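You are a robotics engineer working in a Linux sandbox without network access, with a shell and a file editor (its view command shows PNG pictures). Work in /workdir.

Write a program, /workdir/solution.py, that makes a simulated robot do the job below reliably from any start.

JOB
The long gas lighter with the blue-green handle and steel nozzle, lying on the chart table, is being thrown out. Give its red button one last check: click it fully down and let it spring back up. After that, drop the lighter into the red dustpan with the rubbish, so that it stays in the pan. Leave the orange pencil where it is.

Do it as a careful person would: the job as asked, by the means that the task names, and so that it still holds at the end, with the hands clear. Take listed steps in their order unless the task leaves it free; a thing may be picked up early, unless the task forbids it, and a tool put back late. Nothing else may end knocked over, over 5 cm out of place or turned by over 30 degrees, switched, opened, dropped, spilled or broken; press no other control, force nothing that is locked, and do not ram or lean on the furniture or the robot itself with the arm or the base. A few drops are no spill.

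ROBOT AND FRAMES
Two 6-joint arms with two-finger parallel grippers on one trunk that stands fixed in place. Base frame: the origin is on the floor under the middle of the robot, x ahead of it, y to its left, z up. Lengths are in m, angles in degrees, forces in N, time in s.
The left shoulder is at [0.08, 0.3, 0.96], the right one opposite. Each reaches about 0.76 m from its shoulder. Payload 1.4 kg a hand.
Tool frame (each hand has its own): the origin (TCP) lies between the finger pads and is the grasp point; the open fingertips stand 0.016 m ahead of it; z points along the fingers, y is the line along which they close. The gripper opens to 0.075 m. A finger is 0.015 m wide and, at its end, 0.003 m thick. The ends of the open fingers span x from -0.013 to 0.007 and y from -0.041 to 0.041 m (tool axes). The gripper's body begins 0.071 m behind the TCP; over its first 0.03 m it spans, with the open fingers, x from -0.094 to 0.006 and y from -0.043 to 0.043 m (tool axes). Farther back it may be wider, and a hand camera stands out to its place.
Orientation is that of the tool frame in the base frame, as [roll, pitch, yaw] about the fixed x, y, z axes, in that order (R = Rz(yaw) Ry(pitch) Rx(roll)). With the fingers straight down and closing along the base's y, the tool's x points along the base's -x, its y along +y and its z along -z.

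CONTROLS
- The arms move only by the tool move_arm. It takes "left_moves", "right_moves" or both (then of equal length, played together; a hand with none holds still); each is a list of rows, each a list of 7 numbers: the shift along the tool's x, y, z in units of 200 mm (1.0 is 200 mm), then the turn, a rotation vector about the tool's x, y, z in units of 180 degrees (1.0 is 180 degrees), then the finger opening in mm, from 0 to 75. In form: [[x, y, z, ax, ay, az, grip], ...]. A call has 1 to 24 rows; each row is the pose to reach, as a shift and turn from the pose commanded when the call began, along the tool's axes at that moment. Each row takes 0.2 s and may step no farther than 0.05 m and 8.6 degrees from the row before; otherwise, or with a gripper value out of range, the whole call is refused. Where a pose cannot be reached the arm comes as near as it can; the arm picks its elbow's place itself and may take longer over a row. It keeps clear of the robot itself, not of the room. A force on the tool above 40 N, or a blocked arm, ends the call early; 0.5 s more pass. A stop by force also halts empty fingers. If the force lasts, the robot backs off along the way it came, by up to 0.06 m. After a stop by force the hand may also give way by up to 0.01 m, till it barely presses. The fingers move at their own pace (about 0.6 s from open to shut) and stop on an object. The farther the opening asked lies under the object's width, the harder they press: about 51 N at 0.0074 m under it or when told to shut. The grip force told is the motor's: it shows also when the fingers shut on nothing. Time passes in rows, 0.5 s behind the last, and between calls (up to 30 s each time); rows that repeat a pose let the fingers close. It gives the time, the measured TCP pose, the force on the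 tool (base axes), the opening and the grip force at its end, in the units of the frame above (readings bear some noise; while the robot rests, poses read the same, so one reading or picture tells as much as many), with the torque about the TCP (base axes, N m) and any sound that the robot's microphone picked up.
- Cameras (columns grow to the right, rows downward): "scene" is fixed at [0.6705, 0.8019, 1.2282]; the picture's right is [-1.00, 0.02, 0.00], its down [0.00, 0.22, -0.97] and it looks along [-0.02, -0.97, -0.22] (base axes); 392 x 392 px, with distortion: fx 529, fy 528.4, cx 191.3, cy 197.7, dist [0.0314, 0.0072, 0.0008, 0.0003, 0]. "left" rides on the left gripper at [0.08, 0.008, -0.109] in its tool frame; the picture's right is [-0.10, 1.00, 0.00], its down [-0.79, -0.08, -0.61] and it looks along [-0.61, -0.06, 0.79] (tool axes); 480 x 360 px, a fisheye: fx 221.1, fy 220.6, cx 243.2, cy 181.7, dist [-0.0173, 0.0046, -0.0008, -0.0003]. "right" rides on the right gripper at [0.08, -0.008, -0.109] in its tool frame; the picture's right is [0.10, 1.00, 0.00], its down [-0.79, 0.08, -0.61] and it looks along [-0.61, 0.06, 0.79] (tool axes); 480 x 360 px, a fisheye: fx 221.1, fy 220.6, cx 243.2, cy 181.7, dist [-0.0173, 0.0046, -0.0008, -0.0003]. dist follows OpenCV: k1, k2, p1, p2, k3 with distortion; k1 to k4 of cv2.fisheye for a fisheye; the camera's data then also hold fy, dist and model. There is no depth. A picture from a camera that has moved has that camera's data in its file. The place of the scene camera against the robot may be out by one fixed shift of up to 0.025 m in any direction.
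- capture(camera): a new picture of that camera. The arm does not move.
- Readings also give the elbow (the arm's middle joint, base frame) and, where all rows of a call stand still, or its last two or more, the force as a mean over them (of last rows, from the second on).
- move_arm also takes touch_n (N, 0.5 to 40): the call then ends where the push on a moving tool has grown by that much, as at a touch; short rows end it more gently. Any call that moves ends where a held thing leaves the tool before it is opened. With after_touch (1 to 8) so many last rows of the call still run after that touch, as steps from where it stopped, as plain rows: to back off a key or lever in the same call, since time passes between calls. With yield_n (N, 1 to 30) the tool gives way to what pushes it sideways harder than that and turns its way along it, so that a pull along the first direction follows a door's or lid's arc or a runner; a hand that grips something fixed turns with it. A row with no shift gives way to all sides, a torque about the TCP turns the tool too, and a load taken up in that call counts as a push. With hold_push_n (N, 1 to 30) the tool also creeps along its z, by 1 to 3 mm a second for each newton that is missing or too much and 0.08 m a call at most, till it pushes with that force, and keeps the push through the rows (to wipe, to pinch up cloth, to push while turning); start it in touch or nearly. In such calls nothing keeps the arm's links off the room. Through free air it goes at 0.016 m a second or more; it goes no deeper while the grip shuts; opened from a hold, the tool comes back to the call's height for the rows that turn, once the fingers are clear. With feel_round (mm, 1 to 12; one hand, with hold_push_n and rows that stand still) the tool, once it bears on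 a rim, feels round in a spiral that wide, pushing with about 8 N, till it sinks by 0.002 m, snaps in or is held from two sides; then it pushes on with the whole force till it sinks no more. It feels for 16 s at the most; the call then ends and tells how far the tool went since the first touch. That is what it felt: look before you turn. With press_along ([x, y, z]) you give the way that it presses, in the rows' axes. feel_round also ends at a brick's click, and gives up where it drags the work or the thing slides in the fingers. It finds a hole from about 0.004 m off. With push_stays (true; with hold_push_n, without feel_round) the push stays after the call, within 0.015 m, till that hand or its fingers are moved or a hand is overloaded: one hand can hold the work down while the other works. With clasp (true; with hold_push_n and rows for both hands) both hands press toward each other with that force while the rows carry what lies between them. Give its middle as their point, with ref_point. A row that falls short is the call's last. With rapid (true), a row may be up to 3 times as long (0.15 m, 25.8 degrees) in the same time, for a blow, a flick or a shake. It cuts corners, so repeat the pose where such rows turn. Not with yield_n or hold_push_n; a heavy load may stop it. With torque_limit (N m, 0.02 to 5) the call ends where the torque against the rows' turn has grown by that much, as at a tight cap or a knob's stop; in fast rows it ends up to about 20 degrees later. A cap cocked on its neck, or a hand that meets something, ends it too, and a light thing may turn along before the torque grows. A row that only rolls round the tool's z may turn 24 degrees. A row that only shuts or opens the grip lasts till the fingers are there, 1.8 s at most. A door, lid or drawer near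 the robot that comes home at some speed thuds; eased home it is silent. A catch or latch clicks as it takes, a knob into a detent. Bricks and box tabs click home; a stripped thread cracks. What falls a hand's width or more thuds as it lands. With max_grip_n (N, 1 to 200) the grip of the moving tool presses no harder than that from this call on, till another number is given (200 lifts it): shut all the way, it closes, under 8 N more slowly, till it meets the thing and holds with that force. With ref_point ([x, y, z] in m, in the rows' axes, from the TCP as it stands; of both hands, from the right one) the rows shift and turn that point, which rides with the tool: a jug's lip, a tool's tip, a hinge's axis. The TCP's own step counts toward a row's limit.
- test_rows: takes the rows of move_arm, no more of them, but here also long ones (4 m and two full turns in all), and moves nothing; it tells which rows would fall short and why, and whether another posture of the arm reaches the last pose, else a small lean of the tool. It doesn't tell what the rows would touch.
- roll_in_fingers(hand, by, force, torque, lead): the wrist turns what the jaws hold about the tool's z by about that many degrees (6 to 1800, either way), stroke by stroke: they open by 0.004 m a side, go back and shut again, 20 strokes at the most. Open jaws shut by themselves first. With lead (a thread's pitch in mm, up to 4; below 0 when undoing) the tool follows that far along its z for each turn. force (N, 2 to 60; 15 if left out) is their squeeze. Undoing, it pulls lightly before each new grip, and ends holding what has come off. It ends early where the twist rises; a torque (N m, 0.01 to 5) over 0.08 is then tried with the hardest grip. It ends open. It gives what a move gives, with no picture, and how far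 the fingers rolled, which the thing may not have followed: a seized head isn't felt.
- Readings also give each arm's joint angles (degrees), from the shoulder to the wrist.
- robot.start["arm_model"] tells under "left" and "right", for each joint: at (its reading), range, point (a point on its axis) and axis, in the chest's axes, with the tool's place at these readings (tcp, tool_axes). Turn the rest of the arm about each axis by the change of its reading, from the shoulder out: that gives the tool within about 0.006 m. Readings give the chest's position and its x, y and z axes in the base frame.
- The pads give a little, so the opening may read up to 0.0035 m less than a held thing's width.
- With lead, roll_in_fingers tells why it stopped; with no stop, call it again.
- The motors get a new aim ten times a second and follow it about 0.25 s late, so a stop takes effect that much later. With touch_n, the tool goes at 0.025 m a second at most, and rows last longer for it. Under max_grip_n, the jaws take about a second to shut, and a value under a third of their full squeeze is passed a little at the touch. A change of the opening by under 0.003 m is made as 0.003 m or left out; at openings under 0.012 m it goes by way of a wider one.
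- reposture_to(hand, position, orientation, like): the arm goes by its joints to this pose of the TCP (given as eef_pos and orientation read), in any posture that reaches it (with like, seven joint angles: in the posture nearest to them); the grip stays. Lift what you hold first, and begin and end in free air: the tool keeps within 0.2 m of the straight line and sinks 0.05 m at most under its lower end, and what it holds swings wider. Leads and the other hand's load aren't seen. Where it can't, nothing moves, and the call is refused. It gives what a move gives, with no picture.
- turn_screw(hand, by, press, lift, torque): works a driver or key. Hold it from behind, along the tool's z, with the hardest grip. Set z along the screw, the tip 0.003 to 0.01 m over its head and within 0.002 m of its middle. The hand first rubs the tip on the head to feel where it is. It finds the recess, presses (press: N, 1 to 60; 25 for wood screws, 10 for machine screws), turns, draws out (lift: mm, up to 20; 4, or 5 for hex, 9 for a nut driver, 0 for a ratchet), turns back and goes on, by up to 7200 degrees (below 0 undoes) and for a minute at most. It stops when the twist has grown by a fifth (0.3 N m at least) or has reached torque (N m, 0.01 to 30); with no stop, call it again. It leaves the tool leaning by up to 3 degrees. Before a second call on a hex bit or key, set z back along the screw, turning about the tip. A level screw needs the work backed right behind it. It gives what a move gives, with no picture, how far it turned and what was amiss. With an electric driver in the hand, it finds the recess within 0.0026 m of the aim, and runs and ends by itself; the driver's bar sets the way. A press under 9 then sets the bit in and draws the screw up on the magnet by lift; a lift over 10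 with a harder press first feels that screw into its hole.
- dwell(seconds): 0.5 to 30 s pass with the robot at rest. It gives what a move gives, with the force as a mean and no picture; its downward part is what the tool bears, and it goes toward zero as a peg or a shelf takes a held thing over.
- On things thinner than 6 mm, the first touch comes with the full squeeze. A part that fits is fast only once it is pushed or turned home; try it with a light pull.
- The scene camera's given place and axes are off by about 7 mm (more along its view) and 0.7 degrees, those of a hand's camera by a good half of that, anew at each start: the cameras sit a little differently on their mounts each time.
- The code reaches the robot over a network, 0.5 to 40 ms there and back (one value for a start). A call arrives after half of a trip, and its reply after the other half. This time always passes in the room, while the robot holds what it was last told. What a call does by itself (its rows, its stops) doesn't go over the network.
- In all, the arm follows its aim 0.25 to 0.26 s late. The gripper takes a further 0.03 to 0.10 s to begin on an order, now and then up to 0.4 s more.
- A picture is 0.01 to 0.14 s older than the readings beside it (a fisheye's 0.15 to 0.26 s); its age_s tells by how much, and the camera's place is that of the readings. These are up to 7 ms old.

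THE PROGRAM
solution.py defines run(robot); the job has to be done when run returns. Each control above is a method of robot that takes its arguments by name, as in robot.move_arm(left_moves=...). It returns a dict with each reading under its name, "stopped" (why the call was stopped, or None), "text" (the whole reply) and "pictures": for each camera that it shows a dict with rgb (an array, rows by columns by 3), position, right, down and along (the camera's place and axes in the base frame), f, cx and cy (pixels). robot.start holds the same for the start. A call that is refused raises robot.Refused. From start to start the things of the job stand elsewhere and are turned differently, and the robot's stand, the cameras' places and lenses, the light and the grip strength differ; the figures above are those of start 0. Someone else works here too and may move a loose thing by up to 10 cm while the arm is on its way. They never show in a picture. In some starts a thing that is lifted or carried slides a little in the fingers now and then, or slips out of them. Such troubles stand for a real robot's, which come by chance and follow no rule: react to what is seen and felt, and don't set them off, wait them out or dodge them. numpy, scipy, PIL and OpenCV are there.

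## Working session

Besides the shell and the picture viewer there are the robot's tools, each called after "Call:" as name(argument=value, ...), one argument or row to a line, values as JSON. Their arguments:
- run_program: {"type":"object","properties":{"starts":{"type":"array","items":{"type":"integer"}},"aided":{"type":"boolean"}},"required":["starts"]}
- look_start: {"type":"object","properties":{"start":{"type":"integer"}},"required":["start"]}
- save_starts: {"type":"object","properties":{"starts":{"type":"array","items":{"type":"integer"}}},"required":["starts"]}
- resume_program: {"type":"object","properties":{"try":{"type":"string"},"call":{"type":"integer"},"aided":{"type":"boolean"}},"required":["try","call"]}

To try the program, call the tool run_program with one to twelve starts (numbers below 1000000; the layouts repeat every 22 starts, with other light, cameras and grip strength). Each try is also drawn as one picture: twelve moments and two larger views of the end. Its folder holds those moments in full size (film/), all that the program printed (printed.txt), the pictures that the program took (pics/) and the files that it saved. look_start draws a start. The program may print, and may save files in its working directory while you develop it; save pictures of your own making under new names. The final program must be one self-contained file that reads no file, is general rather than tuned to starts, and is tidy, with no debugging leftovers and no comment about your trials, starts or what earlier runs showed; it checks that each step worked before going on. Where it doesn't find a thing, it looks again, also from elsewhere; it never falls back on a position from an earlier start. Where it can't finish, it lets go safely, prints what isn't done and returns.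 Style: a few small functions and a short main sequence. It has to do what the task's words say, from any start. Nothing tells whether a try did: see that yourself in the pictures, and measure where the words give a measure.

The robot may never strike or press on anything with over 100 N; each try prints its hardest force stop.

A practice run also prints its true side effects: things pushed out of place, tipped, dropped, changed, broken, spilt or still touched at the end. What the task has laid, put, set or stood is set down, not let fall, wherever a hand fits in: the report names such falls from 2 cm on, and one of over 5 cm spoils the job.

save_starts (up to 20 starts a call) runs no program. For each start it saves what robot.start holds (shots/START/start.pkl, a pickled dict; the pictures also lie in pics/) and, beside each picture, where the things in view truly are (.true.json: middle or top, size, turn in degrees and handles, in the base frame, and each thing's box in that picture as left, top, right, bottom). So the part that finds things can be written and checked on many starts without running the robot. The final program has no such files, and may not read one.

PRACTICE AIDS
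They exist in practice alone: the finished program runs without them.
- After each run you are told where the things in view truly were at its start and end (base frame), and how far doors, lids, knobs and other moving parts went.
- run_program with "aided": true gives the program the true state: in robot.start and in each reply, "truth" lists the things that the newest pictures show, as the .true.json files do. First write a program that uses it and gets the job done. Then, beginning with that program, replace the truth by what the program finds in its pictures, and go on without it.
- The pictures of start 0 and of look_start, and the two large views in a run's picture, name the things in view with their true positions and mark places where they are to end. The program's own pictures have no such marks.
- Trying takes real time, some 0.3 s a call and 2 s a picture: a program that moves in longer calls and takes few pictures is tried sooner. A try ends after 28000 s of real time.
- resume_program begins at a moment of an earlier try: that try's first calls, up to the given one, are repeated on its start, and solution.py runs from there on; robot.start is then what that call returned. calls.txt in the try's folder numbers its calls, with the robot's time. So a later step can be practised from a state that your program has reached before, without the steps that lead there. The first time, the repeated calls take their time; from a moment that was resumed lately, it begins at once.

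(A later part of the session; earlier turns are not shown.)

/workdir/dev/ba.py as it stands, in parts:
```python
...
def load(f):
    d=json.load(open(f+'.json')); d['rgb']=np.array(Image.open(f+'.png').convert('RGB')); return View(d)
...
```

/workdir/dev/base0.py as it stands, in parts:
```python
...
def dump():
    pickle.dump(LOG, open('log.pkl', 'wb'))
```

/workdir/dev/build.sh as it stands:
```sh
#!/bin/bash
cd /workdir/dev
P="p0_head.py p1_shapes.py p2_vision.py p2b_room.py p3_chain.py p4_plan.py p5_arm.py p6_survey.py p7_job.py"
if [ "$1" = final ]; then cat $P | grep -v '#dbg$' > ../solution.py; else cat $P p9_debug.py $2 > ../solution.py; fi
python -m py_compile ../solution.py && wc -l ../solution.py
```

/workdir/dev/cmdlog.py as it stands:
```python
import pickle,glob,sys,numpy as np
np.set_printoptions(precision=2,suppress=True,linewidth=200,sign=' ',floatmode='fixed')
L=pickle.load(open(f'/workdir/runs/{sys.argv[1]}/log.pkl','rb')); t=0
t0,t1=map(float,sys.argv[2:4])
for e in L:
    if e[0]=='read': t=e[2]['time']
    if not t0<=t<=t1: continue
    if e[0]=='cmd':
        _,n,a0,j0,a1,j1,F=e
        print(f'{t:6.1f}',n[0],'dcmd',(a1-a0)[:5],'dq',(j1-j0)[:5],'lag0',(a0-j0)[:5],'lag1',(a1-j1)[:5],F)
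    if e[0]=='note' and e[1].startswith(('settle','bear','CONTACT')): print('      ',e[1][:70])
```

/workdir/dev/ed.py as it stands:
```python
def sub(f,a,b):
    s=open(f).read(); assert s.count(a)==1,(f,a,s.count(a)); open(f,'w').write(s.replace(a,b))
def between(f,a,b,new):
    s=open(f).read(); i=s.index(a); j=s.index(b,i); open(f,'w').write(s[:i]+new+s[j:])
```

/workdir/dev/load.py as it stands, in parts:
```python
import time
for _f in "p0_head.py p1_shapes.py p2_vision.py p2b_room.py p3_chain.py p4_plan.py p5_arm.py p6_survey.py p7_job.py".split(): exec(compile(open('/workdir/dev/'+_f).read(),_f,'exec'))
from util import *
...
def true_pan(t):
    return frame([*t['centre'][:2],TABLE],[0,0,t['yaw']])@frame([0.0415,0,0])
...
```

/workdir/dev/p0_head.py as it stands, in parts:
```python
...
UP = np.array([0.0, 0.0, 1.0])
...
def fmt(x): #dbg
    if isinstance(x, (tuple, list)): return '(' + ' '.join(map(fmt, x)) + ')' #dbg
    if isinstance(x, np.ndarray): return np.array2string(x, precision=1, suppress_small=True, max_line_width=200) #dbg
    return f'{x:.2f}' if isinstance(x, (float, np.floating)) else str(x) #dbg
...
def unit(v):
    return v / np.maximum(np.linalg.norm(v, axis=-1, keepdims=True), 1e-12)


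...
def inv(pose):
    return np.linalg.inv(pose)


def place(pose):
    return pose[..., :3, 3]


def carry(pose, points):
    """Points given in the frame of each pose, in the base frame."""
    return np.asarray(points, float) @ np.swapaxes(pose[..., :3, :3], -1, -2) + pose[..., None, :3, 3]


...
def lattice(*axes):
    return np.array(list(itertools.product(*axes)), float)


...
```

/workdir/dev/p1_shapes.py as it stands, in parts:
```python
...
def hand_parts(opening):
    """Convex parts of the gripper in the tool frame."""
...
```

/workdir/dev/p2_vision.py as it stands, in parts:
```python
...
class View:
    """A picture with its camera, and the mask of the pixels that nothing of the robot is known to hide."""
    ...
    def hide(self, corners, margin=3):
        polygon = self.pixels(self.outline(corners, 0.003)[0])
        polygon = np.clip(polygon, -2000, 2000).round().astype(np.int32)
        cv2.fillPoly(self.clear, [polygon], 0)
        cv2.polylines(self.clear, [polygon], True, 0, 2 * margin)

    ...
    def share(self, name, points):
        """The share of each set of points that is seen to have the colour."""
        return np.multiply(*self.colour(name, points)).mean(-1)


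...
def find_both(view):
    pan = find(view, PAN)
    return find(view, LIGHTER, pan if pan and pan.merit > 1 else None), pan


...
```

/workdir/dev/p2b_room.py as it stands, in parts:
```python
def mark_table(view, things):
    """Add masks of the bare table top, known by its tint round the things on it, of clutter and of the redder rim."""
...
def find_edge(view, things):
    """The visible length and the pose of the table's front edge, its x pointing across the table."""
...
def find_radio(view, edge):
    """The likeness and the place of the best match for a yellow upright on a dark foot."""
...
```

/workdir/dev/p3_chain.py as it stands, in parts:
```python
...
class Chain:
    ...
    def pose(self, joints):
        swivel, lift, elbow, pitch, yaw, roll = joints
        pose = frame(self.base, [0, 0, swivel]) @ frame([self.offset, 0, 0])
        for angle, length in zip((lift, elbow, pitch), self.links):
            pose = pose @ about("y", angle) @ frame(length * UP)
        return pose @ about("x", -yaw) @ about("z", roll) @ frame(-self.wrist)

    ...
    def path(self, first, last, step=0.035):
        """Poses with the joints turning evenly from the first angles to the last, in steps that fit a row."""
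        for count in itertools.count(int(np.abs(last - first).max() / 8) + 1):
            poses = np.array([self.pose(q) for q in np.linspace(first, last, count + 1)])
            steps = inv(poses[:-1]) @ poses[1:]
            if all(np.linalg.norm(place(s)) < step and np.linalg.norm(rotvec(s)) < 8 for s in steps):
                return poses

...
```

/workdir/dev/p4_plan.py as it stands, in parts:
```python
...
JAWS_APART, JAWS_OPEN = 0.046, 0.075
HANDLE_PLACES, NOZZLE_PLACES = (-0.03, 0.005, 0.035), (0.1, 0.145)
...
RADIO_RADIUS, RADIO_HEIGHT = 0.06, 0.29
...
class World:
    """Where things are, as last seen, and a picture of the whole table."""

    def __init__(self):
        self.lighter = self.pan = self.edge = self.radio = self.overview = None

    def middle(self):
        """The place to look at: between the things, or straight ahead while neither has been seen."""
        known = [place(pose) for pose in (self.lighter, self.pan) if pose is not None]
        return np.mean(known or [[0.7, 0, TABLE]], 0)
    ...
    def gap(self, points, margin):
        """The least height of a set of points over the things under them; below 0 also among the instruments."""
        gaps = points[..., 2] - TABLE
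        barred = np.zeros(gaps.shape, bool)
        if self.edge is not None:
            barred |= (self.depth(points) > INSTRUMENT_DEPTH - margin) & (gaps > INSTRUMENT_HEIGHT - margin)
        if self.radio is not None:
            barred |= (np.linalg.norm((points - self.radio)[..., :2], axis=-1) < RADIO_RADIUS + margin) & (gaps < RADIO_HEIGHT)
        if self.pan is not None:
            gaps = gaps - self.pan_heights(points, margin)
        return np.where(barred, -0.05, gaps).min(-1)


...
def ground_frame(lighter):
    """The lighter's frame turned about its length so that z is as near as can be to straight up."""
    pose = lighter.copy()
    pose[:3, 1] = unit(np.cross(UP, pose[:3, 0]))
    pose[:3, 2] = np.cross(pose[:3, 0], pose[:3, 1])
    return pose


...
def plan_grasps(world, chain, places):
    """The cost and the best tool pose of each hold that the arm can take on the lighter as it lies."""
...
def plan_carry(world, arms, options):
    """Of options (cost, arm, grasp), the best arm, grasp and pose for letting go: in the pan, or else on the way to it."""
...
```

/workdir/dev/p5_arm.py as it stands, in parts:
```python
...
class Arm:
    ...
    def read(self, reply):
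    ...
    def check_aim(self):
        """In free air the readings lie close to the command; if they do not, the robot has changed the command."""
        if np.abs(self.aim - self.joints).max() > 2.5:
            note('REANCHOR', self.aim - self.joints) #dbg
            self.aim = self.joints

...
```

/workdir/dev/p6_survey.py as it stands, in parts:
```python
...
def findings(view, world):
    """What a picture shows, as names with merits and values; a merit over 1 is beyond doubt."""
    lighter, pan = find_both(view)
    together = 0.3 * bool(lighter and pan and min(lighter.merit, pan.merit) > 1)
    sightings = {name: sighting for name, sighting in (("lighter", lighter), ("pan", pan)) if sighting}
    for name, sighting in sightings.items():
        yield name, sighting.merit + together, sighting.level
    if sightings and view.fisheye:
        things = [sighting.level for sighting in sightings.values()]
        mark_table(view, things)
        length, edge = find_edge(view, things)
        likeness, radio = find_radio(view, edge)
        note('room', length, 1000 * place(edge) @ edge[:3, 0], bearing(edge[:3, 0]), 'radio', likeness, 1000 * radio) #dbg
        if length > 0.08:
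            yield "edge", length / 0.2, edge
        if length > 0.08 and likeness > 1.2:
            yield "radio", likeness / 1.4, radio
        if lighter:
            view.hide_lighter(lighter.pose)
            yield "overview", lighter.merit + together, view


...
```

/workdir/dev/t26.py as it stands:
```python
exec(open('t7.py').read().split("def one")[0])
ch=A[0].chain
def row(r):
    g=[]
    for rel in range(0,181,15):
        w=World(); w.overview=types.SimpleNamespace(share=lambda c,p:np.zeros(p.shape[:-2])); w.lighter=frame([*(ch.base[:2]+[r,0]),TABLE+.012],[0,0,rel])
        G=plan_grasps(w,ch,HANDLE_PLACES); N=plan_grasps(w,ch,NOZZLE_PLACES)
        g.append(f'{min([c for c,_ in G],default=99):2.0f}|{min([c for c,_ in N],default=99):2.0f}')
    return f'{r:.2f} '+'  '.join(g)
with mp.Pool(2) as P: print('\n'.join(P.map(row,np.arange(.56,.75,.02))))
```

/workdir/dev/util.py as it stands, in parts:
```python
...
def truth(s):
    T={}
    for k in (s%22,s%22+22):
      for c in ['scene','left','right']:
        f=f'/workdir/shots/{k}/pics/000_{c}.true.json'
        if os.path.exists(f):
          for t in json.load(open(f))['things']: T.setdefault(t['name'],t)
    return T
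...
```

View /workdir/runs/013_start4/film.png

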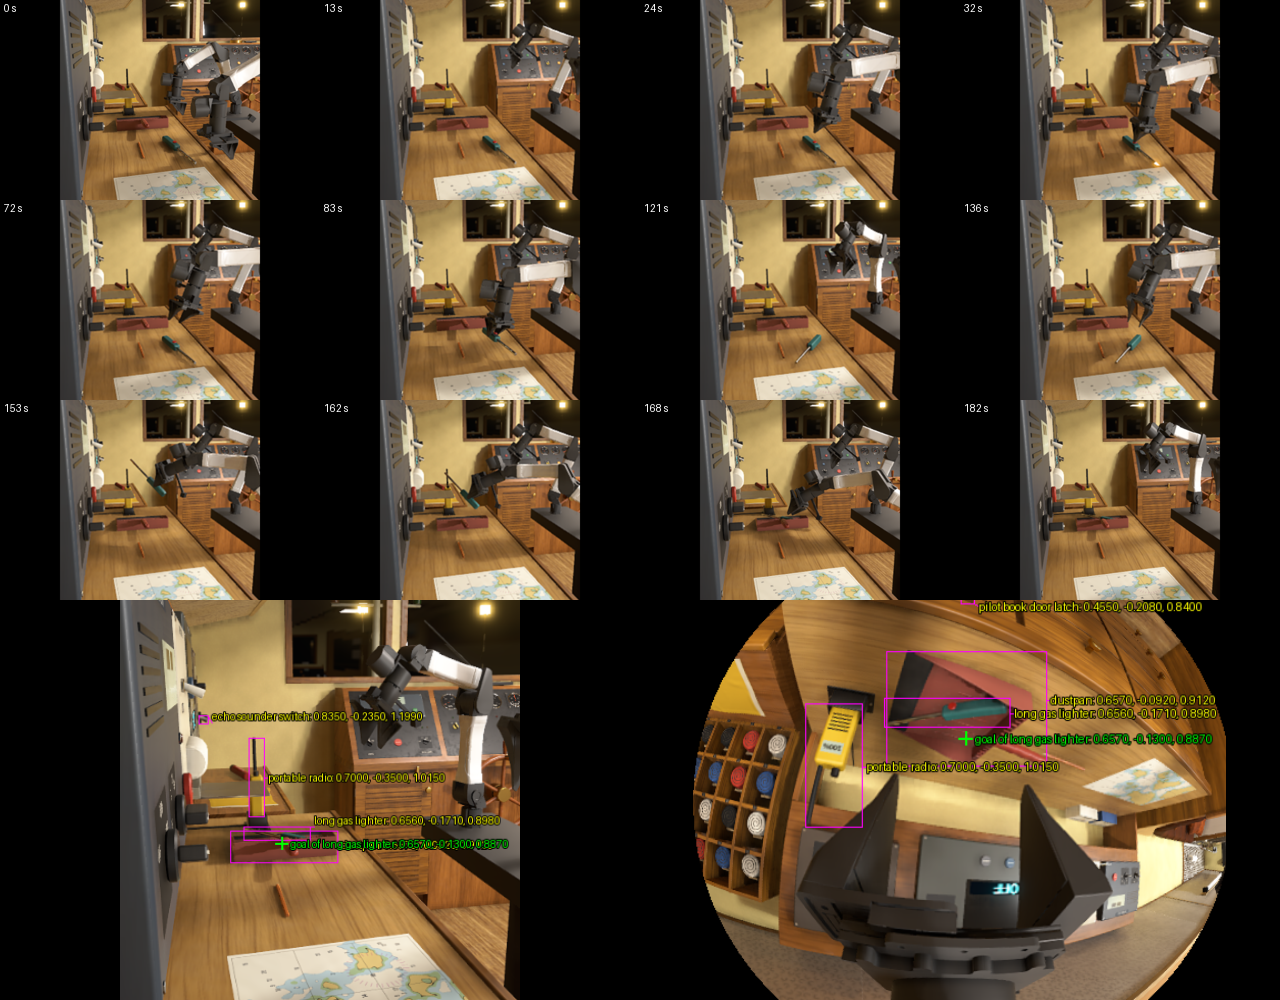

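```bash
cd /workdir/dev; python cmdlog.py 013_start19 0 200 | cut -c1-175 | grep -v "^       " | awk '{print}' | sed 's/lag0 \[[^]]*\] //' | head -60; grep -n "REANCHOR" -B3 -A3 ../runs/013_start19/notes.txt | cut -c1-150
```

```text
   1.5 l dcmd [  0.00  -4.28 -10.57  13.97   0.00] dq [ 0.17 -4.06 -9.71 13.67 -0.00] lag1 [-0.17 -0.22 -0.86  0.30  0.00] [-0.30 -1.60 -2
   3.8 l dcmd [-36.58   1.51 -38.06   6.15   0.67] dq [-37.51   0.47 -36.86   4.99   1.07] lag1 [ 0.76  0.82 -2.05  1.45 -0.40] [-3.40  4.
   7.8 l dcmd [ 57.09 -20.24  17.44   2.13  -0.54] dq [ 57.59 -19.51  15.62   3.19  -0.66] lag1 [ 0.30  0.17 -0.13  0.21 -0.20] [ 3.90  1.
   8.8 r dcmd [  0.00  -4.32 -10.53  13.97   0.00] dq [ -0.05  -3.55 -10.38  13.94  -0.00] lag1 [ 0.05 -0.77 -0.15  0.04  0.00] [-3.10  0.
  11.1 r dcmd [ 32.72   0.00 -38.27   6.33  -0.57] dq [ 32.61  -0.69 -36.74   5.33  -0.42] lag1 [ 0.16 -0.08 -1.68  1.04 -0.15] [-0.90 -2.
  14.6 r dcmd [-53.20 -18.69  17.43   1.96   0.54] dq [-52.87 -17.20  13.58   3.51   0.31] lag1 [-0.17 -1.60  2.25 -0.57  0.08] [ 0.40  2.
  20.8 l dcmd [-61.79  47.89 -28.97  -2.20   3.18] dq [-61.71  46.61 -26.79  -2.73   2.90] lag1 [ 0.27  1.61 -2.55  0.71  0.06] [-5.10  4.
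  21.5 l dcmd [ 0.63  1.61 -2.55  1.11 -0.48] dq [ 0.52  1.96 -3.19  0.70 -0.33] lag1 [ 0.11 -0.35  0.64  0.41 -0.15] [-5.60  5.40 -4.90]
  24.4 l dcmd [-1.90  1.21  9.63 -6.34  2.23] dq [-1.40  1.87  7.43 -4.96  1.97] lag1 [-0.39 -0.88  2.63 -0.80  0.05] [-3.80  3.80  0.10]
  25.3 l dcmd [-0.14 -1.50  1.61 -0.42 -0.54] dq [-0.10 -0.24  2.31 -0.74 -0.23] lag1 [-0.43 -2.14  1.93 -0.49 -0.25] [ 0.00  1.90 -2.00]
  26.0 l dcmd [-0.08 -0.97 -1.28  0.82  0.00] dq [-0.09 -0.35 -1.64  0.95 -0.05] lag1 [-0.42 -2.76  2.29 -0.61 -0.21] [ 0.40 -0.30 -0.80]
  27.8 l dcmd [-0.48 -1.21  1.92 -1.05  1.10] dq [-0.40 -1.67  1.61 -1.04  0.48] lag1 [-0.50 -2.31  2.70 -0.71  0.41] [ 4.50 -3.60  2.20]
  28.5 l dcmd [-0.20  0.75  0.79 -0.32  0.10] dq [-0.25  0.03  1.29 -0.41  0.46] lag1 [-0.46 -1.59  2.20 -0.62  0.04] [ 2.70 -2.60  1.90]
  30.5 l dcmd [-0.19  6.69 -5.47  3.05  0.37] dq [-0.08  5.89 -5.08  2.68  0.21] lag1 [-0.57 -0.79  1.81 -0.24  0.21] [-4.50  4.90 -1.90]
  31.2 l dcmd [-0.14 -1.50  1.50 -0.40  0.00] dq [-0.29 -0.05  0.13  0.25  0.20] lag1 [-0.42 -2.24  3.19 -0.89  0.01] [ 7.90 -7.60  1.60]
  32.1 l dcmd [ 0.15 -1.04  1.41 -0.49 -0.54] dq [ 0.13 -1.06  1.87 -0.47 -0.22] lag1 [-0.40 -2.23  2.72 -0.91 -0.31] [ 8.40 -8.40  1.30]
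  34.9 l dcmd [ 0.65  5.17 -3.19  0.40 -0.27] dq [ 0.30  2.76 -3.15  1.31 -0.20] lag1 [ 0.01  0.24  2.55 -1.79 -0.46] [-0.10 -1.40  3.60]
  37.2 l dcmd [ 0.00  6.06  3.46  0.43 -5.79] dq [-0.03  1.65 -1.36  1.10 -0.60] lag1 [ 0.04  4.65  7.38 -2.45 -5.65] [-3.50  2.50 19.90]
  38.4 l dcmd [ 0.00  2.02  1.15  0.14 -1.93] dq [-0.05 -0.25  0.98 -0.49 -0.00] lag1 [ 0.09  6.92  7.55 -1.81 -7.58] [ 0.00 -2.00 27.30]
  41.9 l dcmd [ 0.00 -8.08 -4.62 -0.58  7.72] dq [ 0.01 -0.58 -0.75  0.25  0.93] lag1 [ 0.07 -0.58  3.67 -2.62 -0.79] [-1.40 -1.10  4.20]
  42.8 l dcmd [ 0.00 -2.99  0.16  2.24  0.25] dq [ 0.15 -1.14  1.38 -0.22 -0.16] lag1 [-0.08 -2.43  2.46 -0.15 -0.38] [ 4.70 -5.20  0.40]
  44.3 l dcmd [ 0.00 -5.94 -3.58  1.02  0.00] dq [ 0.18 -5.14 -4.57  2.09 -0.27] lag1 [-0.26 -3.23  3.45 -1.22 -0.11] [-2.20  2.60 -3.30]
  49.5 l dcmd [ 63.50 -49.79  28.92   1.89  -5.45] dq [ 65.31 -50.02  28.75   1.53  -7.17] lag1 [-1.81  0.23  0.16  0.35  1.72] [ 2.80  0.
  55.2 r dcmd [ 63.11  53.97 -31.25 -18.04  19.67] dq [ 62.82  51.66 -28.68 -18.64  19.53] lag1 [ 0.12  1.14 -0.94  0.12  0.32] [-7.60 -7.
  57.7 r dcmd [ 0.94  4.94 -0.43 -1.11  0.58] dq [ 0.88  5.06 -0.72 -1.62  0.63] lag1 [ 0.19  0.98 -0.57  0.55  0.22] [ 5.30  4.00  2.70]
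  58.5 r dcmd [ 0.00  0.16  0.01  0.52  0.00] dq [ 0.05  0.10  0.54  0.13  0.03] lag1 [ 0.14  1.04 -1.10  0.94  0.19] [-5.20 -5.70 -2.40]
  60.5 r dcmd [-0.47  2.46 -0.10 -0.34  0.33] dq [-0.11  1.96  0.30 -0.36  0.23] lag1 [-0.23  1.51 -1.43  0.79  0.33] [-7.90 -6.50 -1.50]
  61.3 r dcmd [ 0.00  0.53 -0.31  0.27  0.00] dq [-0.13  0.99 -1.13  1.01  0.14] lag1 [-0.10  1.05 -0.61  0.05  0.20] [-1.90 -2.70  0.60]
  63.3 r dcmd [-0.39  0.90  1.69 -1.10  0.26] dq [-0.26  0.67  1.57 -1.08  0.12] lag1 [-0.23  1.27 -0.49  0.02  0.34] [-2.00 -1.60  3.00]
  64.0 r dcmd [ 0.00  0.36 -0.66  0.40  0.00] dq [ 0.01  0.20 -0.15  0.07 -0.03] lag1 [-0.23  1.43 -1.00  0.35  0.37] [-2.50 -1.10  0.10]
  66.4 r dcmd [ 0.00 -7.07  1.86 -0.32  0.00] dq [-0.10 -5.01  1.11 -0.26  0.17] lag1 [-0.02 -1.04  0.38 -0.23 -0.09] [ 5.70  5.90  1.00]
  68.9 r dcmd [ 0.00 -6.40 -2.71  1.65  0.00] dq [-0.11 -6.95 -1.55  1.39 -0.07] lag1 [ 0.06 -0.58 -0.63 -0.11  0.05] [ 8.30  7.50  2.90]
  71.2 r dcmd [-28.66  10.69 -16.81   3.59  -9.40] dq [-28.46   9.89 -17.57   4.07  -9.17] lag1 [-0.14  0.21  0.14 -0.58 -0.18] [ 4.90  1.
  72.2 r dcmd [ 0.00  2.17  3.31 -1.73  0.00] dq [-0.12  1.34  4.78 -2.75 -0.05] lag1 [-0.02  1.05 -1.34  0.44 -0.13] [ 9.20  2.90  3.80]
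  77.3 r dcmd [-2.07  6.77 -1.79 -1.06  1.87] dq [-1.95  8.23 -4.58  0.32  1.39] lag1 [-0.15 -0.70  1.66 -1.21  0.36] [-13.80  -1.70  -4.6
  78.4 r dcmd [ 0.00  3.48  0.37 -0.30  0.00] dq [-0.09  2.18 -0.01 -0.03  0.16] lag1 [-0.05  0.60  2.05 -1.49  0.20] [-0.70  1.30  3.30]
  82.1 r dcmd [-0.81 -7.58  0.86  4.67  0.27] dq [-0.78 -5.04  0.65  4.12  0.15] lag1 [-0.18 -1.84  2.24 -0.96  0.44] [ 4.30  1.70  0.60]
  83.7 r dcmd [ 0.00 -4.15 -5.14  2.61  0.00] dq [-0.09 -5.41 -2.24  1.51  0.29] lag1 [-0.09 -0.58 -0.65  0.13  0.16] [-8.50 -0.60 -6.00]
  86.0 r dcmd [ 20.60 -42.48  34.33   8.32 -14.13] dq [ 20.00 -42.07  32.47   8.49 -13.54] lag1 [ 0.51 -0.99  1.21 -0.04 -0.43] [ 3.80  1.
12-room 0.42 370.00 0.00 radio 1.99 [ 590.  -323.9  880. ]
13-PRESS plan left 0.16 tilt 6.00 yaw -15.00
14-travel left 1 46.30 [-40.9  32.1  44.6  87.7   2.6  64. ]
15:REANCHOR [ 0.3  1.6 -2.5  0.7  0.1  0.7]
16-find red (0.93 0.63 0.67 0.89 (0.75 1.00 0) [ 553.9 -168.   880. ] -89.58)
17-find teal (0.99 1.00 1.00 1.57 (1.49 0.80 0) [424.4  75.1 892. ] -89.95)
18-settle 0 [ 6.4 -2.6 -0.9] slack 19 [-3.8  3.8  0.1]
--
35-in pan [-280.5 -167.5  -40.5] [-127.1 -126.8 -126.3]
36-CARRY plan right False 2.05 0.93 spot/pitch/roll/rise (0.80 0.00 0.00 0.00) tilts 27.00 27.00 x 8.18 roll 0.00
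37-travel left 1 29.86 [ 20.6 -14.3  73.   89.4  -0.    0. ]
38:REANCHOR [-0.3 -3.2  3.5 -1.2 -0.1 -0.5]
39-travel right 1 17.34 [ 42.2  38.1  42.4  71.7  19.7 -44.5]
40-find red None
41-find teal (0.95 1.00 1.00 1.48 (1.31 0.50 0) [419.9  85.7 892. ] -89.66)
```

```bash
cd /workdir/dev; grep -E "find|room|plan|hold|TROUBLE|travel" ../runs/013_start4/notes.txt | cut -c1-150; cat t7.py
```

```text
find red None
find teal (0.88 1.00 1.00 1.27 (0.83 0.30 0) [577.8 162.9 892. ] 101.92)
find red (0.85 0.94 0.81 1.10 (0.70 1.50 0) [ 637.2 -134.5  880. ] -94.99)
find teal (0.94 1.00 1.00 1.49 (1.36 0.20 0) [581.  176.7 892. ] 96.61)
room 0.69 435.00 -8.00 radio 2.00 [ 613.1 -272.3  880. ]
find red (0.93 0.93 0.79 1.20 (0.86 2.10 0) [ 638.9 -182.5  880. ] -93.21)
find teal (0.95 1.00 1.00 1.37 (0.92 0.30 0) [575.6 128.4 892. ] 98.05)
room 0.48 430.00 0.00 radio 0.00 [ 530. -727.  880.]
PRESS plan left 0.36 tilt 12.00 yaw 0.00
travel left 1 46.88 [  -5.8   38.5   36.9   84.1    2.6 -102.1]
find red None
find teal (1.00 1.00 1.00 1.57 (1.47 1.20 0) [570.7 173.1 892. ] 95.78)
CARRY plan left True 17.33 0.40 spot/pitch/roll/rise (16.90 0.00 -10.00 2.00) tilts 7.00 10.00 x 5.00 roll -7.00
travel left 1 15.97 [  -9.4   43.1   33.5   87.9    1.8 -105.1]
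find red None
find teal (0.99 0.93 1.00 1.46 (1.39 0.90 0) [574.5 168.7 892. ] 95.53)
hold 27.40 [6.1 0.  8.5] [0.  0.5 0. ]
CARRY plan left True 17.78 0 spot/pitch/roll/rise (17.70 0.00 -10.00 2.00) tilts 0.49 10.01 x 6.14 roll -0.00
travel left 1 39.62 [-18.7  43.5  32.7  85.1  -1.2 -85.8]
TROUBLE the left arm was stopped (stopped in row 2 (left hand): the held thing left the tool; the commanded pose is now the measured one)
travel left 1 35.57 [ 20.6 -14.3  73.   89.4  -0.    0. ]
travel right 1 158.82 [28.   4.4 56.2 87.4  0.  -0. ]
find red (0.92 1.00 0.89 1.23 (0.72 2.10 0) [ 636.8 -167.8  880. ] -93.15)
find teal (0.81 1.00 0.00 1.08 (0.95 0.40 1) [560.  145.3 894. ] 53.67)
room 0.53 430.00 -2.00 radio 2.00 [ 628.4 -342.5  880. ]
CARRY plan left False 8.87 1.26 spot/pitch/roll/rise (2.30 -30.00 10.00 29.00) tilts 27.83 57.80 x 1.82 roll -7.00
travel right 1 158.38 [-20.6 -14.4  73.   89.4   0.   -0. ]
travel left 1 17.54 [-20.1  40.2  38.   78.4  23.9 -72.4]
find red None
find teal (0.95 0.97 0.79 1.35 (1.13 1.00 1) [559.7 175.5 894. ] 52.10)
CARRY plan left False 5.42 1.26 spot/pitch/roll/rise (0.80 -30.00 0.00 28.00) tilts 27.83 57.00 x 1.82 roll -7.00
travel left 1 17.38 [-16.7  35.8  45.7  72.9  22.6 -67.1]
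find red None
find teal (0.97 1.00 0.84 1.43 (1.15 0.70 1) [557.3 179.2 894. ] 52.02)
hold 23.20 [ 1.4  0.  12.6] [  0.  -26.4   0. ]
CARRY plan left False 4.16 0 spot/pitch/roll/rise (0.80 -30.00 0.00 28.00) tilts 26.42 56.42 x 1.43 roll -0.00
travel left 3 80.45 [-37.8  51.5  30.1  35.3  -6.1   4.1]
hold 23.20 [ 2.1  0.  12.9] [  0.  -26.1   0. ]
CARRY plan left False 7.53 0 spot/pitch/roll/rise (2.00 -30.00 20.00 31.00) tilts 26.11 59.28 x 2.14 roll -0.00
travel left 1 37.50 [-40.7  59.7  16.6  38.3  10.2  14. ]
hold 23.20 [ 2.1  0.  12. ] [  0.  -26.6   0. ]
travel left 1 40.18 [-26.5   4.4  56.2  87.4  -0.    0. ]
find red (0.85 0.85 0.56 0.97 (0.64 1.40 0) [ 648.7 -135.9  880. ] -94.56)
find teal (0.89 1.00 0.42 1.18 (0.86 1.50 2) [ 651.3 -170.7  894. ] -51.37)
room 0.67 455.00 -8.00 radio 1.57 [ 633.4 -342.8  880. ]
travel left 1 158.82 [ 20.6 -14.3  73.   89.4  -0.    0. ]
travel right 1 158.82 [14.   4.4 56.2 87.4  0.  -0. ]
find red (0.84 1.00 0.76 1.12 (0.70 2.10 0) [ 639.  -153.7  880. ] -93.51)
find teal (0.79 1.00 0.68 1.25 (1.21 0.20 1) [ 599.8 -137.4  894. ] -51.79)
room 0.48 440.00 -2.00 radio 2.00 [ 628.7 -336.   880. ]
exec(open('load.py').read())
import multiprocessing as mp, types
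def world_of(s):
    T=truth(s); w=World(); w.lighter=true_lighter(T['long gas lighter']); w.pan=true_pan(T['dustpan'])
    dr=T['top navigation drawer']; n=-unit(np.array(dr['axis'])); w.edge=frame(np.array(dr['centre'])-n*(.631-.458),[0,0,bearing(n)])
    w.edge=w.edge@frame([0,carry(inv(w.edge),[w.middle()])[0,1],0]); w.edge[2,3]=TABLE
    w.radio=np.array(T['portable radio']['centre']) if 'portable radio' in T else None
    w.overview=types.SimpleNamespace(share=lambda c,p:np.zeros(p.shape[:-2]))
    return w
d=start(0); A=[types.SimpleNamespace(name=h,chain=Chain(d['arm_model'][h],np.array(d['chest position']))) for h in('left','right')]
def one(s):
    w=world_of(s); t0=time.time(); line=f'{s:2d} '
    for k in range(3):
        arm,G,R=plan_carry(w,A,[(c,a,g) for a in A for c,g in plan_grasps(w,a.chain,HANDLE_PLACES+NOZZLE_PLACES)])
        line+=LOG[-1][1]+f' {time.time()-t0:.0f}s'
        if 'True' not in LOG[-1][1]: break
        L=R@inv(gripped(G)); w.lighter=levelled(L,LIGHTER.rests[0]); line+=f' -> {place(L).round(2)} {bearing(L[:3,0]):.0f}\n     '
    return line
if __name__=='__main__':
    with mp.Pool(2) as P: print('\n'.join(P.map(one,eval(sys.argv[1]),1)))
```

```bash
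cd /workdir/dev; sed -i 's/max() > 2.5:/max() > 5:/' p5_arm.py; cat > t37.py <<'EOF'
exec(open('load.py').read())
import pickle,glob,multiprocessing as mp
def one(path):
    L=pickle.load(open(path,'rb')); out=[]; T={}; mounts={}
    s=int(path.split('start')[1].split('/')[0]); T=dict(truth(s))
    for i,e in enumerate(L):
        if e[0]=='read': T.update({t['name']:t for t in e[2].get('truth',[])})
        if e[0]=='view': mounts[e[1]]=inv(e[4])@e[3]
    for i,e in enumerate(L):
        if e[0]=='view' and e[4][2,3]>1.08 and e[5]>0.07:
            view=View(e[2]); view.pose=e[4]@mounts[e[1]]
            for part in hand_parts(e[5]): view.hide(carry(e[4],part))
            lighter,pan=find_both(view)
            things=[x.level for x in (lighter,pan) if x]
            if not things: continue
            mark_table(view,things); length,edge=find_edge(view,things)
            out.append((path.split('/')[-2],e[1],view,lighter and lighter.level,pan and (pan.level,pan.merit),length,edge,np.array(T['portable radio']['centre']),true_pan(T['dustpan'])))
    for o in out:
        o[2].masks={k:o[2].masks[k].astype(np.float32) for k in ('yellow','dark')}; o[2].rgb=o[2].rgb.astype(np.uint8)
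    return out
if __name__=='__main__':
    with mp.Pool(2) as P: R=sum(P.map(one,sorted(glob.glob('/workdir/runs/009*/log.pkl')+glob.glob('/workdir/runs/01[013]*/log.pkl'))),[])
    pickle.dump(R,open('/tmp/radio.pkl','wb')); print(len(R))
EOF
time python t37.py; python - <<'EOF'
import json,glob
for t in json.load(open(glob.glob('/workdir/shots/0/pics/*scene.true.json')[0])):
    if 'radio' in str(t): print(t)
EOF
```

```text
125
real	0m45.871s
user	1m19.529s
sys	0m3.595s
```

```bash
cd /workdir/dev; cat > t38.py <<'EOF'
exec(open('load.py').read())
import pickle
print(truth(0)['portable radio'])
R=pickle.load(open('/tmp/radio.pkl','rb'))
def old(view,edge): return find_radio(view,edge)
def new(view, edge):
    spots = carry(edge, lattice(np.arange(0.1, 0.4, 0.01), np.arange(-0.7, 0.7, 0.01), [0]))
    faces = spots[:, None] - 0.03 * unit((spots[:, None] - place(view.pose)) * [1, 1, 0])
    body, foot = (faces + np.outer(heights, UP) for heights in ((0.05, 0.07, 0.09, 0.11, 0.13), (0.005, 0.02)))
    likeness = view.share("yellow", body) * (1 + view.share("dark", foot) - view.share("yellow", foot))
    best=spots[likeness.argmax()]
    top=(likeness>likeness.max()-0.1)&(np.linalg.norm(spots-best,axis=1)<0.12)
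    return likeness.max(), spots[top].mean(0)
E=[]
for run,h,view,li,pan,length,edge,radio,tp in R:
    if length<0.08: continue
    a,b=old(view,edge),new(view,edge)
    if a[0]<1.2: continue
    off=(place(pan[0])-place(tp))[:2] if pan else np.zeros(2)
    E.append((h=='left',*(1000*(a[1]-radio)[:2]),*(1000*(b[1]-radio)[:2]),*(1000*((b[1]-radio)[:2]-off)),a[0]))
E=np.array(E); np.set_printoptions(suppress=True,precision=0,linewidth=200)
for k in (0,1):
    e=E[E[:,0]==k]; print('left' if k else 'right',len(e)); print(np.percentile(e[:,1:7],[0,10,50,90,100],axis=0))
EOF
python t38.py
```

```text
{'name': 'portable radio', 'centre': [0.7, -0.3, 1.015], 'size': [0.058, 0.038, 0.24], 'yaw': -90.0, 'tilt': 0, 'foot_top_z': [0.895, 1.135], 'box': [156, 123, 175, 228]}
right 55
[[-72.   0. -72. -13. -51. -11.]
 [-12.  10.  -8.  11.  -8.   4.]
 [ 10.  19.  16.  17.   5.  19.]
 [ 68.  38.  70.  36.  62.  30.]
 [ 89.  53.  99.  53.  99.  42.]]
left 41
[[ -87. -102.  -78.  -98.  -58.  -84.]
 [ -11.  -84.   -8.  -90.   -5.  -75.]
 [  30.  -30.   39.  -31.   31.  -27.]
 [  64.   13.   78.   17.   69.   20.]
 [ 127.   78.  148.   70.  148.   70.]]
```

```bash
cd /workdir/dev; python - <<'EOF'
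s=open('t38.py').read()
a=s.index('def new'); b=s.index('E=[]')
s=s[:a]+'''W=float(sys.argv[1])
def new(view, edge):
    grid=lattice(np.arange(0.1, 0.4, 0.01), np.arange(-0.7, 0.7, 0.01), [0])
    spots = carry(edge, grid)
    faces = spots[:, None] - 0.02 * unit((spots[:, None] - place(view.pose)) * [1, 1, 0])
    body, foot = (faces + np.outer(heights, UP) for heights in ((0.05, 0.07, 0.09, 0.11, 0.13), (0.005, 0.02)))
    likeness = view.share("yellow", body) * (1 + view.share("dark", foot) - view.share("yellow", foot))
    k=(likeness-W*np.abs(grid[:,0]-0.25)).argmax()
    return likeness[k], spots[k]
'''+s[b:]
s=s.replace('if a[0]<1.2: continue','if b[0]<1.2: continue')
open('t38.py','w').write(s)
EOF
for w in 2 5 10; do python t38.py $w | tail -12 | cut -c1-60; done
```

```text
right 55
[[-72.   0. -72.   7. -53. -10.]
 [-12.  10. -17.  14. -17.   7.]
 [ 10.  19.   9.  20.   2.  21.]
 [ 68.  38.  51.  39.  43.  34.]
 [ 89.  53.  77.  53.  77.  46.]]
left 41
[[ -87. -102.  -77.  -92.  -57.  -78.]
 [ -11.  -84.   -8.  -72.   -8.  -58.]
 [  30.  -30.   27.  -24.   26.  -20.]
 [  64.   13.   58.   20.   49.   20.]
 [ 127.   78.  127.   77.  127.   77.]]
right 55
[[-72.   0. -72.   7. -53. -10.]
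 [-12.  10. -11.  14. -14.   7.]
 [ 10.  19.   7.  20.   2.  21.]
 [ 68.  38.  51.  39.  44.  34.]
 [ 89.  53.  77.  53.  77.  46.]]
left 41
[[ -87. -102.  -77.  -92.  -57.  -78.]
 [ -11.  -84.   -8.  -72.   -8.  -57.]
 [  30.  -30.   27.  -24.   26.  -20.]
 [  64.   13.   53.   17.   44.   20.]
 [ 127.   78.  116.   77.  116.   77.]]
right 55
[[-72.   0. -72.   7. -53. -10.]
 [-12.  10.  -7.  14. -10.   7.]
 [ 10.  19.   7.  20.   2.  21.]
 [ 68.  38.  51.  39.  44.  34.]
 [ 89.  53.  77.  53.  77.  46.]]
left 41
[[ -87. -102.  -67.  -92.  -57.  -78.]
 [ -11.  -84.   -8.  -72.   -6.  -57.]
 [  30.  -30.   27.  -25.   26.  -21.]
 [  64.   13.   53.   17.   44.   20.]
 [ 127.   78.  116.   75.  116.   76.]]
```

```bash
cd /workdir/dev; cat > t39.py <<'EOF'
exec(open('load.py').read())
import pickle
R=pickle.load(open('/tmp/radio.pkl','rb')); seen={}
for run,h,view,li,pan,length,edge,radio,tp in R:
    seen.setdefault(run,[])
    if len(seen[run])>=2: continue
    a=find_radio(view,edge); off=(place(pan[0])-place(tp))[:2] if pan else np.zeros(2)
    seen[run].append(f"{h[0]} d{np.linalg.norm(radio[:2]-view.pose[:2,3]):.2f} L{a[0]:.1f} "+(fmt((1000*((a[1]-radio)[:2]-off)).round()) if a[0]>1.2 else '-')+' pan '+(fmt((1000*off).round())+f' m{pan[1]:.2f}' if pan else '-'))
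for k,v in seen.items(): print(k[4:],' | '.join(x.ljust(52) for x in v))
EOF
python t39.py
```

```text
start11 l d0.74 L2.0 [-10.  25.] pan [-7. -5.] m1.23         | r d0.47 L2.0 [ 9. 22.] pan [ 9. 26.] m1.31          
start2 l d0.67 L0.8 - pan [28. 14.] m0.97                   | r d0.42 L1.7 [ 6. 14.] pan [14. 13.] m1.03          
start3 l d0.87 L1.6 [-8.  6.] pan -                         | r d0.45 L0.0 - pan -                                
start5 l d0.53 L0.0 - pan [9. 4.] m1.26                     | l d0.53 L0.0 - pan [9. 6.] m1.24                    
start6 l d0.67 L0.7 - pan [11. -5.] m1.21                   | r d0.43 L2.0 [30. 19.] pan [ 7. -0.] m1.31          
start8 l d0.73 L2.0 [ 48. -31.] pan -                       | l d0.73 L2.0 [ 38. -21.] pan -                      
start10 l d0.66 L2.0 [ 54. -75.] pan [ 10. -17.] m1.28       | r d0.43 L2.0 [ 24. -11.] pan [22. 50.] m1.03        
start12 l d0.72 L2.0 [ 20. -71.] pan -                       | r d0.45 L0.0 - pan [18. 10.] m0.88                  
start13 l d0.71 L0.8 - pan [-8. -1.] m1.24                   | r d0.43 L2.0 [-6. 28.] pan [-2. -9.] m1.29          
start14 l d0.73 L2.0 [16. -8.] pan [ 2. -4.] m1.08           | r d0.52 L2.0 [-9. 17.] pan [ 8. 19.] m1.30          
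start15 l d0.65 L2.0 [ 71. -36.] pan [19. -2.] m1.38         | r d0.41 L1.8 [34. 23.] pan [ -2. -15.] m1.37        
start16 l d0.74 L0.8 - pan -                                 | r d0.47 L2.0 [-9. 21.] pan [ 4. -2.] m1.30          
start7 l d0.68 L0.4 - pan -                                 | r d0.39 L2.0 [-32.  28.] pan [ -8. -12.] m1.29      
start9 l d0.70 L0.4 - pan [2. 5.] m1.19                     | r d0.44 L1.9 [21.  8.] pan [14. 10.] m1.27          
start10 l d0.66 L2.0 [ 55. -65.] pan [  9. -17.] m1.23       | r d0.43 L2.0 [ 7. -3.] pan [30. 56.] m1.04          
start16 l d0.74 L0.8 - pan -                                 | r d0.47 L2.0 [-10.  21.] pan [ 5. -2.] m1.28        
start17 l d0.68 L1.5 [-16.  20.] pan [-9. -7.] m1.24         | r d0.43 L2.0 [-30.  29.] pan [ -2. -20.] m1.28      
start20 l d0.72 L1.6 [ 17. -28.] pan [ 3. -8.] m1.32         | r d0.47 L2.0 [49. 18.] pan [10. 22.] m1.28          
start0 l d0.68 L1.6 [ -1. -16.] pan [ -1. -21.] m1.44       | r d0.47 L2.0 [11. 26.] pan [-6. 23.] m1.31          
start1 l d0.67 L2.0 [  4. -25.] pan [ 20. -10.] m1.10       | r d0.45 L2.0 [14. 11.] pan [12. 16.] m1.18          
start18 l d0.66 L2.0 [-9. 21.] pan [10. 18.] m1.05           | r d0.41 L2.0 [-3. 24.] pan [ 2. -6.] m1.22          
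start19 l d0.63 L0.8 - pan [13. -3.] m1.04                   | r d0.39 L2.0 [-12.  17.] pan [2. 9.] m1.31          
start21 l d0.65 L1.3 [ 16. -37.] pan [ 4. -9.] m1.32         | r d0.37 L1.8 [22.  5.] pan [21. -5.] m1.27          
start4 l d0.73 L2.0 [-67.  78.] pan [-20.  -0.] m1.12       | r d0.51 L0.0 - pan [-18. -49.] m1.20                
```

```bash
cd /workdir/dev; python - <<'EOF'
from ed import *
sub('p6_survey.py','''        if length > 0.08 and likeness > 1.2:
            yield "radio", likeness / 1.4, radio
''','''        if length > 0.08 and likeness > 1.2 and pan:
            yield "radio", 0.32 * likeness / np.hypot(*(radio - place(view.pose))[:2]), radio - place(pan.level)
''')
sub('p4_plan.py','''    """Where things are, as last seen, and a picture of the whole table."""''','''    """Where things are, as last seen, and a picture of the whole table. The radio's place counts from the pan's."""''')
sub('p4_plan.py','''        if self.radio is not None:
            barred |= (np.linalg.norm((points - self.radio)[..., :2], axis=-1) < RADIO_RADIUS + margin) & (gaps < RADIO_HEIGHT)
''','''        if self.radio is not None and self.pan is not None:
            distance = np.linalg.norm((points - place(self.pan) - self.radio)[..., :2], axis=-1)
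            barred |= (distance < RADIO_RADIUS + margin) & (gaps < RADIO_HEIGHT)
''')
sub('t7.py',"w.radio=np.array(T['portable radio']['centre']) if","w.radio=np.array(T['portable radio']['centre'])-place(w.pan) if")
EOF
grep -n "radio" t26.py; sed -i "s/T\['portable radio'\]\['centre'\]) if/T['portable radio']['centre'])-place(w.pan) if/" t26.py; time python t7.py "range(22)" | sed 's/spot\/pitch\/roll\/rise //'
```

```text
 0 CARRY plan left False 3.62 0.48 (0.80 -10.00 50.00 15.00) tilts 11.38 49.28 x 6.10 roll 7.00 2s
 1 CARRY plan left False 3.65 0.44 (0.80 -10.00 40.00 15.00) tilts 18.00 39.54 x 7.16 roll 0.00 2s
 2 CARRY plan right False 3.83 2.31 (0.80 -10.00 -10.00 12.00) tilts 36.58 46.96 x 0.89 roll -7.00 2s
 3 CARRY plan right False 3.80 2.05 (0.80 0.00 20.00 6.00) tilts 36.58 40.52 x 0.89 roll 7.00 1s
 4 CARRY plan left True 9.37 0.75 (8.40 0.00 -20.00 5.00) tilts 11.38 21.86 x 6.10 roll -7.00 13s -> [0.54 0.04 0.9 ] 60
     CARRY plan right False 3.35 1.99 (0.80 0.00 10.00 2.00) tilts 36.58 37.18 x 0.89 roll -7.00 14s
 5 CARRY plan left True 13.17 1.43 (11.70 0.00 0.00 0.00) tilts 27.00 27.00 x 8.18 roll 0.00 20s -> [0.3  0.57 0.89] 135
     CARRY plan left False 6.74 1.65 (0.80 -20.00 0.00 19.00) tilts 36.00 56.00 x 0.89 roll 0.00 32s
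 6 CARRY plan right False 7.42 2.80 (3.00 0.00 40.00 14.00) tilts 36.00 51.70 x 39.11 roll 0.00 4s
 7 CARRY plan right False 5.01 2.80 (0.80 0.00 30.00 11.00) tilts 36.00 45.52 x 39.11 roll 0.00 4s
 8 CARRY plan left True 22.50 0.93 (21.30 0.00 -10.00 2.00) tilts 27.00 28.66 x 8.18 roll 0.00 14s -> [0.52 0.37 0.9 ] 90
     CARRY plan left True 13.91 0.45 (11.90 -10.00 40.00 15.00) tilts 18.00 48.41 x 2.84 roll 0.00 39s -> [ 0.52 -0.13  0.91] -90
     CARRY plan right False 6.93 2.63 (0.80 -30.00 0.00 28.00) tilts 19.27 48.00 x 2.84 roll 7.00 43s
 9 CARRY plan left False 7.88 1.39 (1.50 0.00 60.00 26.00) tilts 9.00 60.41 x 36.10 roll 0.00 2s
10 CARRY plan left False 5.17 1.36 (2.00 0.00 -40.00 12.00) tilts 27.83 46.96 x 8.18 roll -7.00 0s
11 CARRY plan left True 8.33 0.41 (7.90 0.00 -10.00 2.00) tilts 18.00 20.51 x 7.16 roll 0.00 11s -> [ 0.47 -0.02  0.9 ] 90
     CARRY plan right False 2.85 0.41 (0.80 -10.00 30.00 15.00) tilts 18.00 40.76 x 2.84 roll 0.00 12s
12 CARRY plan right False 2.31 0.93 (0.80 0.00 10.00 3.00) tilts 27.00 28.66 x 8.18 roll 0.00 3s
13 CARRY plan left True 10.70 1.65 (8.40 0.00 30.00 10.00) tilts 36.00 45.52 x 0.89 roll 0.00 11s -> [ 0.52 -0.16  0.9 ] -90
     CARRY plan right False 3.34 0.49 (0.80 -10.00 40.00 15.00) tilts 11.38 44.11 x 3.90 roll 7.00 14s
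14 CARRY plan left False 5.53 0.93 (0.80 -30.00 10.00 29.00) tilts 27.00 57.80 x 1.82 roll 0.00 4s
15 CARRY plan left False 2.60 0.41 (1.40 0.00 30.00 11.00) tilts 18.00 34.55 x 7.16 roll 0.00 1s
16 CARRY plan left True 12.44 2.80 (9.60 0.00 0.00 0.00) tilts 36.00 36.00 x 39.11 roll 0.00 13s -> [0.52 0.03 0.89] 90
     CARRY plan right False 6.83 3.66 (2.10 0.00 0.00 0.00) tilts 27.83 27.00 x -33.18 roll -7.00 15s
17 CARRY plan left False 8.62 2.80 (2.00 0.00 -50.00 25.00) tilts 36.00 58.67 x 39.11 roll 0.00 1s
18 CARRY plan right False 5.19 2.80 (0.80 0.00 30.00 11.00) tilts 36.00 45.52 x 39.11 roll 0.00 3s
19 CARRY plan right False 2.31 0.93 (0.80 0.00 10.00 3.00) tilts 27.00 28.66 x 8.18 roll 0.00 2s
20 CARRY plan left False 4.45 1.63 (0.80 -10.00 50.00 15.00) tilts 18.00 49.03 x 37.16 roll 0.00 1s
21 CARRY plan right False 3.44 1.65 (0.80 0.00 -10.00 3.00) tilts 36.00 37.18 x 0.89 roll 0.00 2s
real	1m26.303s
user	2m40.390s
sys	0m5.212s
```

```bash
cd /workdir/dev; cat > x4.py <<'EOF'
_count=[0]
_pick=pick_up
def pick_up(arms, world):
    _count[0]+=1
    return _pick(arms, world)
_choose=choose_grasp
def choose_grasp(arms, world):
    if _count[0]>2: return _choose(arms, world)
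    options = [(cost, arm, grasp) for arm in arms for cost, grasp in plan_grasps(world, arm.chain, NOZZLE_PLACES)]
    arm, grasp, _ = plan_carry(world, arms, options)
    return arm, inv(world.lighter) @ ground_frame(world.lighter) @ grasp, JAWS_APART
def click(arms, world): pass
EOF
./build.sh debug x4.py
```

```text
1267 ../solution.py
```

Call:
run_program(
  starts=[3,12],
  aided=true,
)

```text
start 3: the program ran to its end; ended at 180 s after 98 calls; force stops 0; side effects: none; picture: runs/014_start3/film.png
truly, at the start (base frame, m): lighter button middle [0.598, -0.224, 0.909], slid to -0.0 (shut 0.0, open 0.003); long gas lighter middle [0.611, -0.253, 0.892], turned -66.0 degrees; dustpan middle [0.566, -0.569, 0.912], turned -135.0 degrees; pilot book door latch middle [0.21, -0.434, 0.84], turned to 0.0 degrees (shut 0.0, open 90.0); top navigation drawer middle [0.524, -0.368, 0.724], slid to 0.0 (shut 0.0, open 0.336); third navigation drawer middle [0.524, -0.368, 0.543], slid to 0.0 (shut 0.0, open 0.336)
truly, at the end (base frame, m): lighter button middle [0.513, -0.595, 0.913], slid to -0.0 (shut 0.0, open 0.003); long gas lighter middle [0.515, -0.628, 0.896], turned -87.0 degrees; dustpan middle [0.566, -0.569, 0.912], turned -135.0 degrees; plotter clear button middle [0.66, -0.532, 1.15], slid to -0.0 (shut 0.0, open 0.003); plotter mark button middle [0.713, -0.479, 1.15], slid to -0.0 (shut 0.0, open 0.003); anchor watch knob middle [0.58, -0.606, 1.28], turned to 0.0 degrees (shut 0.0, open 150.0); echo sounder switch middle [0.46, -0.721, 1.199], turned to -24.0 degrees (shut -24.0, open 24.0); plotter power button middle [0.766, -0.426, 1.15], slid to -0.0 (shut 0.0, open 0.003); portable radio middle [0.283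, -0.707, 1.015], turned -135.0 degrees; top navigation drawer middle [0.524, -0.368, 0.724], slid to 0.0 (shut 0.0, open 0.336); shoal depth knob middle [0.384, -0.802, 1.195], turned to 0.0 degrees (shut 0.0, open 150.0)
truly, parts that move: lighter button slides from 0 (shut) to 3 (open) mm: -0 at the start, -0 to -0 on the way, -0 at the end; pilot book door latch turns from 0 (shut) to 90 (open) degrees: 0 at the start, 0 to 0 on the way, 0 at the end; top navigation drawer slides from 0 (shut) to 336 (open) mm: 0 at the start, 0 to 0 on the way, 0 at the end; third navigation drawer slides from 0 (shut) to 336 (open) mm: 0 at the start, 0 to 0 on the way, 0 at the end; plotter clear button slides from 0 (shut) to 3 (open) mm: -0 at the start, -0 to -0 on the way, -0 at the end; plotter mark button slides from 0 (shut) to 3 (open) mm: -0 at the start, -0 to -0 on the way, -0 at the end; plotter power button slides from 0 (shut) to 3 (open) mm: -0 at the start, -0 to -0 on the way, -0 at the end; echo sounder switch turns from -24 (shut) to 24 (open) degrees: -24 at the start, -24 to -24 on the way, -24 at the end
cpu 72

start 12: the program ran to its end; ended at 65 s after 60 calls; force stops 0; side effects: none; picture: runs/014_start12/film.png
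truly, at the start (base frame, m): lighter button middle [0.387, 0.075, 0.909], slid to -0.0 (shut 0.0, open 0.003); long gas lighter middle [0.387, 0.042, 0.892], turned -90.0 degrees; dustpan middle [0.56, -0.165, 0.912], turned -90.0 degrees; pilot book door latch middle [0.355, -0.258, 0.84], turned to 0.0 degrees (shut 0.0, open 90.0); chart pencil middle [0.567, 0.18, 0.884], turned -90.0 degrees; portable radio middle [0.6, -0.4, 1.015], turned -90.0 degrees; harbour chart middle [0.55, 0.54, 0.88], its own corners [[0.389, 0.742, 0.88], [0.411, 0.322, 0.88], [0.711, 0.338, 0.881], [0.689, 0.758, 0.88]], 100% lying open; top chart drawer middle [0.528, 0.53, 0.743], slid to 0.0 (shut 0.0, open 0.336); top navigation drawer middle [0.531, 0.01, 0.724], slid to 0.0 (shut 0.0, open 0.336); pilot book door middle [0.371, -0.339, 0.476], turned to 0.0 degrees (shut 0.0, open 105.0); fourth chart drawer middle [0.528, 0.53, 0.597], slid to -0.0 (shut 0.0, open 0.336)
truly, at the end (base frame, m): lighter button middle [0.596, -0.227, 0.913], slid to -0.0 (shut 0.0, open 0.003); long gas lighter middle [0.571, -0.248, 0.896], turned -140.0 degrees; dustpan middle [0.56, -0.165, 0.912], turned -90.0 degrees; pilot book door latch middle [0.355, -0.258, 0.84], turned to 0.0 degrees (shut 0.0, open 90.0); harbour chart middle [0.55, 0.54, 0.88], its own corners [[0.389, 0.742, 0.88], [0.411, 0.322, 0.88], [0.711, 0.338, 0.881], [0.689, 0.758, 0.88]], 100% lying open; plotter clear button middle [0.743, -0.01, 1.15], slid to -0.0 (shut 0.0, open 0.003); portable radio middle [0.6, -0.4, 1.015], turned -90.0 degrees; chart pencil middle [0.567, 0.18, 0.884], turned -90.0 degrees; anchor watch knob middle [0.739, -0.118, 1.28], turned to 0.0 degrees (shut 0.0, open 150.0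); echo sounder switch middle [0.735, -0.285, 1.199], turned to -24.0 degrees (shut -24.0, open 24.0); plotter mark button middle [0.743, 0.065, 1.15], slid to -0.0 (shut 0.0, open 0.003)
truly, parts that move: lighter button slides from 0 (shut) to 3 (open) mm: -0 at the start, -0 to -0 on the way, -0 at the end; pilot book door latch turns from 0 (shut) to 90 (open) degrees: 0 at the start, 0 to 0 on the way, 0 at the end; top chart drawer slides from 0 (shut) to 336 (open) mm: 0 at the start, 0 to 0 on the way, 0 at the end; top navigation drawer slides from 0 (shut) to 336 (open) mm: 0 at the start, 0 to 0 on the way, 0 at the end; pilot book door turns from 0 (shut) to 105 (open) degrees: 0 at the start, 0 to 0 on the way, 0 at the end; fourth chart drawer slides from 0 (shut) to 336 (open) mm: -0 at the start, -0 to -0 on the way, -0 at the end; plotter power button slides from 0 (shut) to 3 (open) mm: -0 at the start, -0 to -0 on the way, -0 at the end; plotter mark button slides from 0 (shut) to 3 (open) mm: -0 at the start, -0 to -0 on the way, -0 at the end
cpu 7
```

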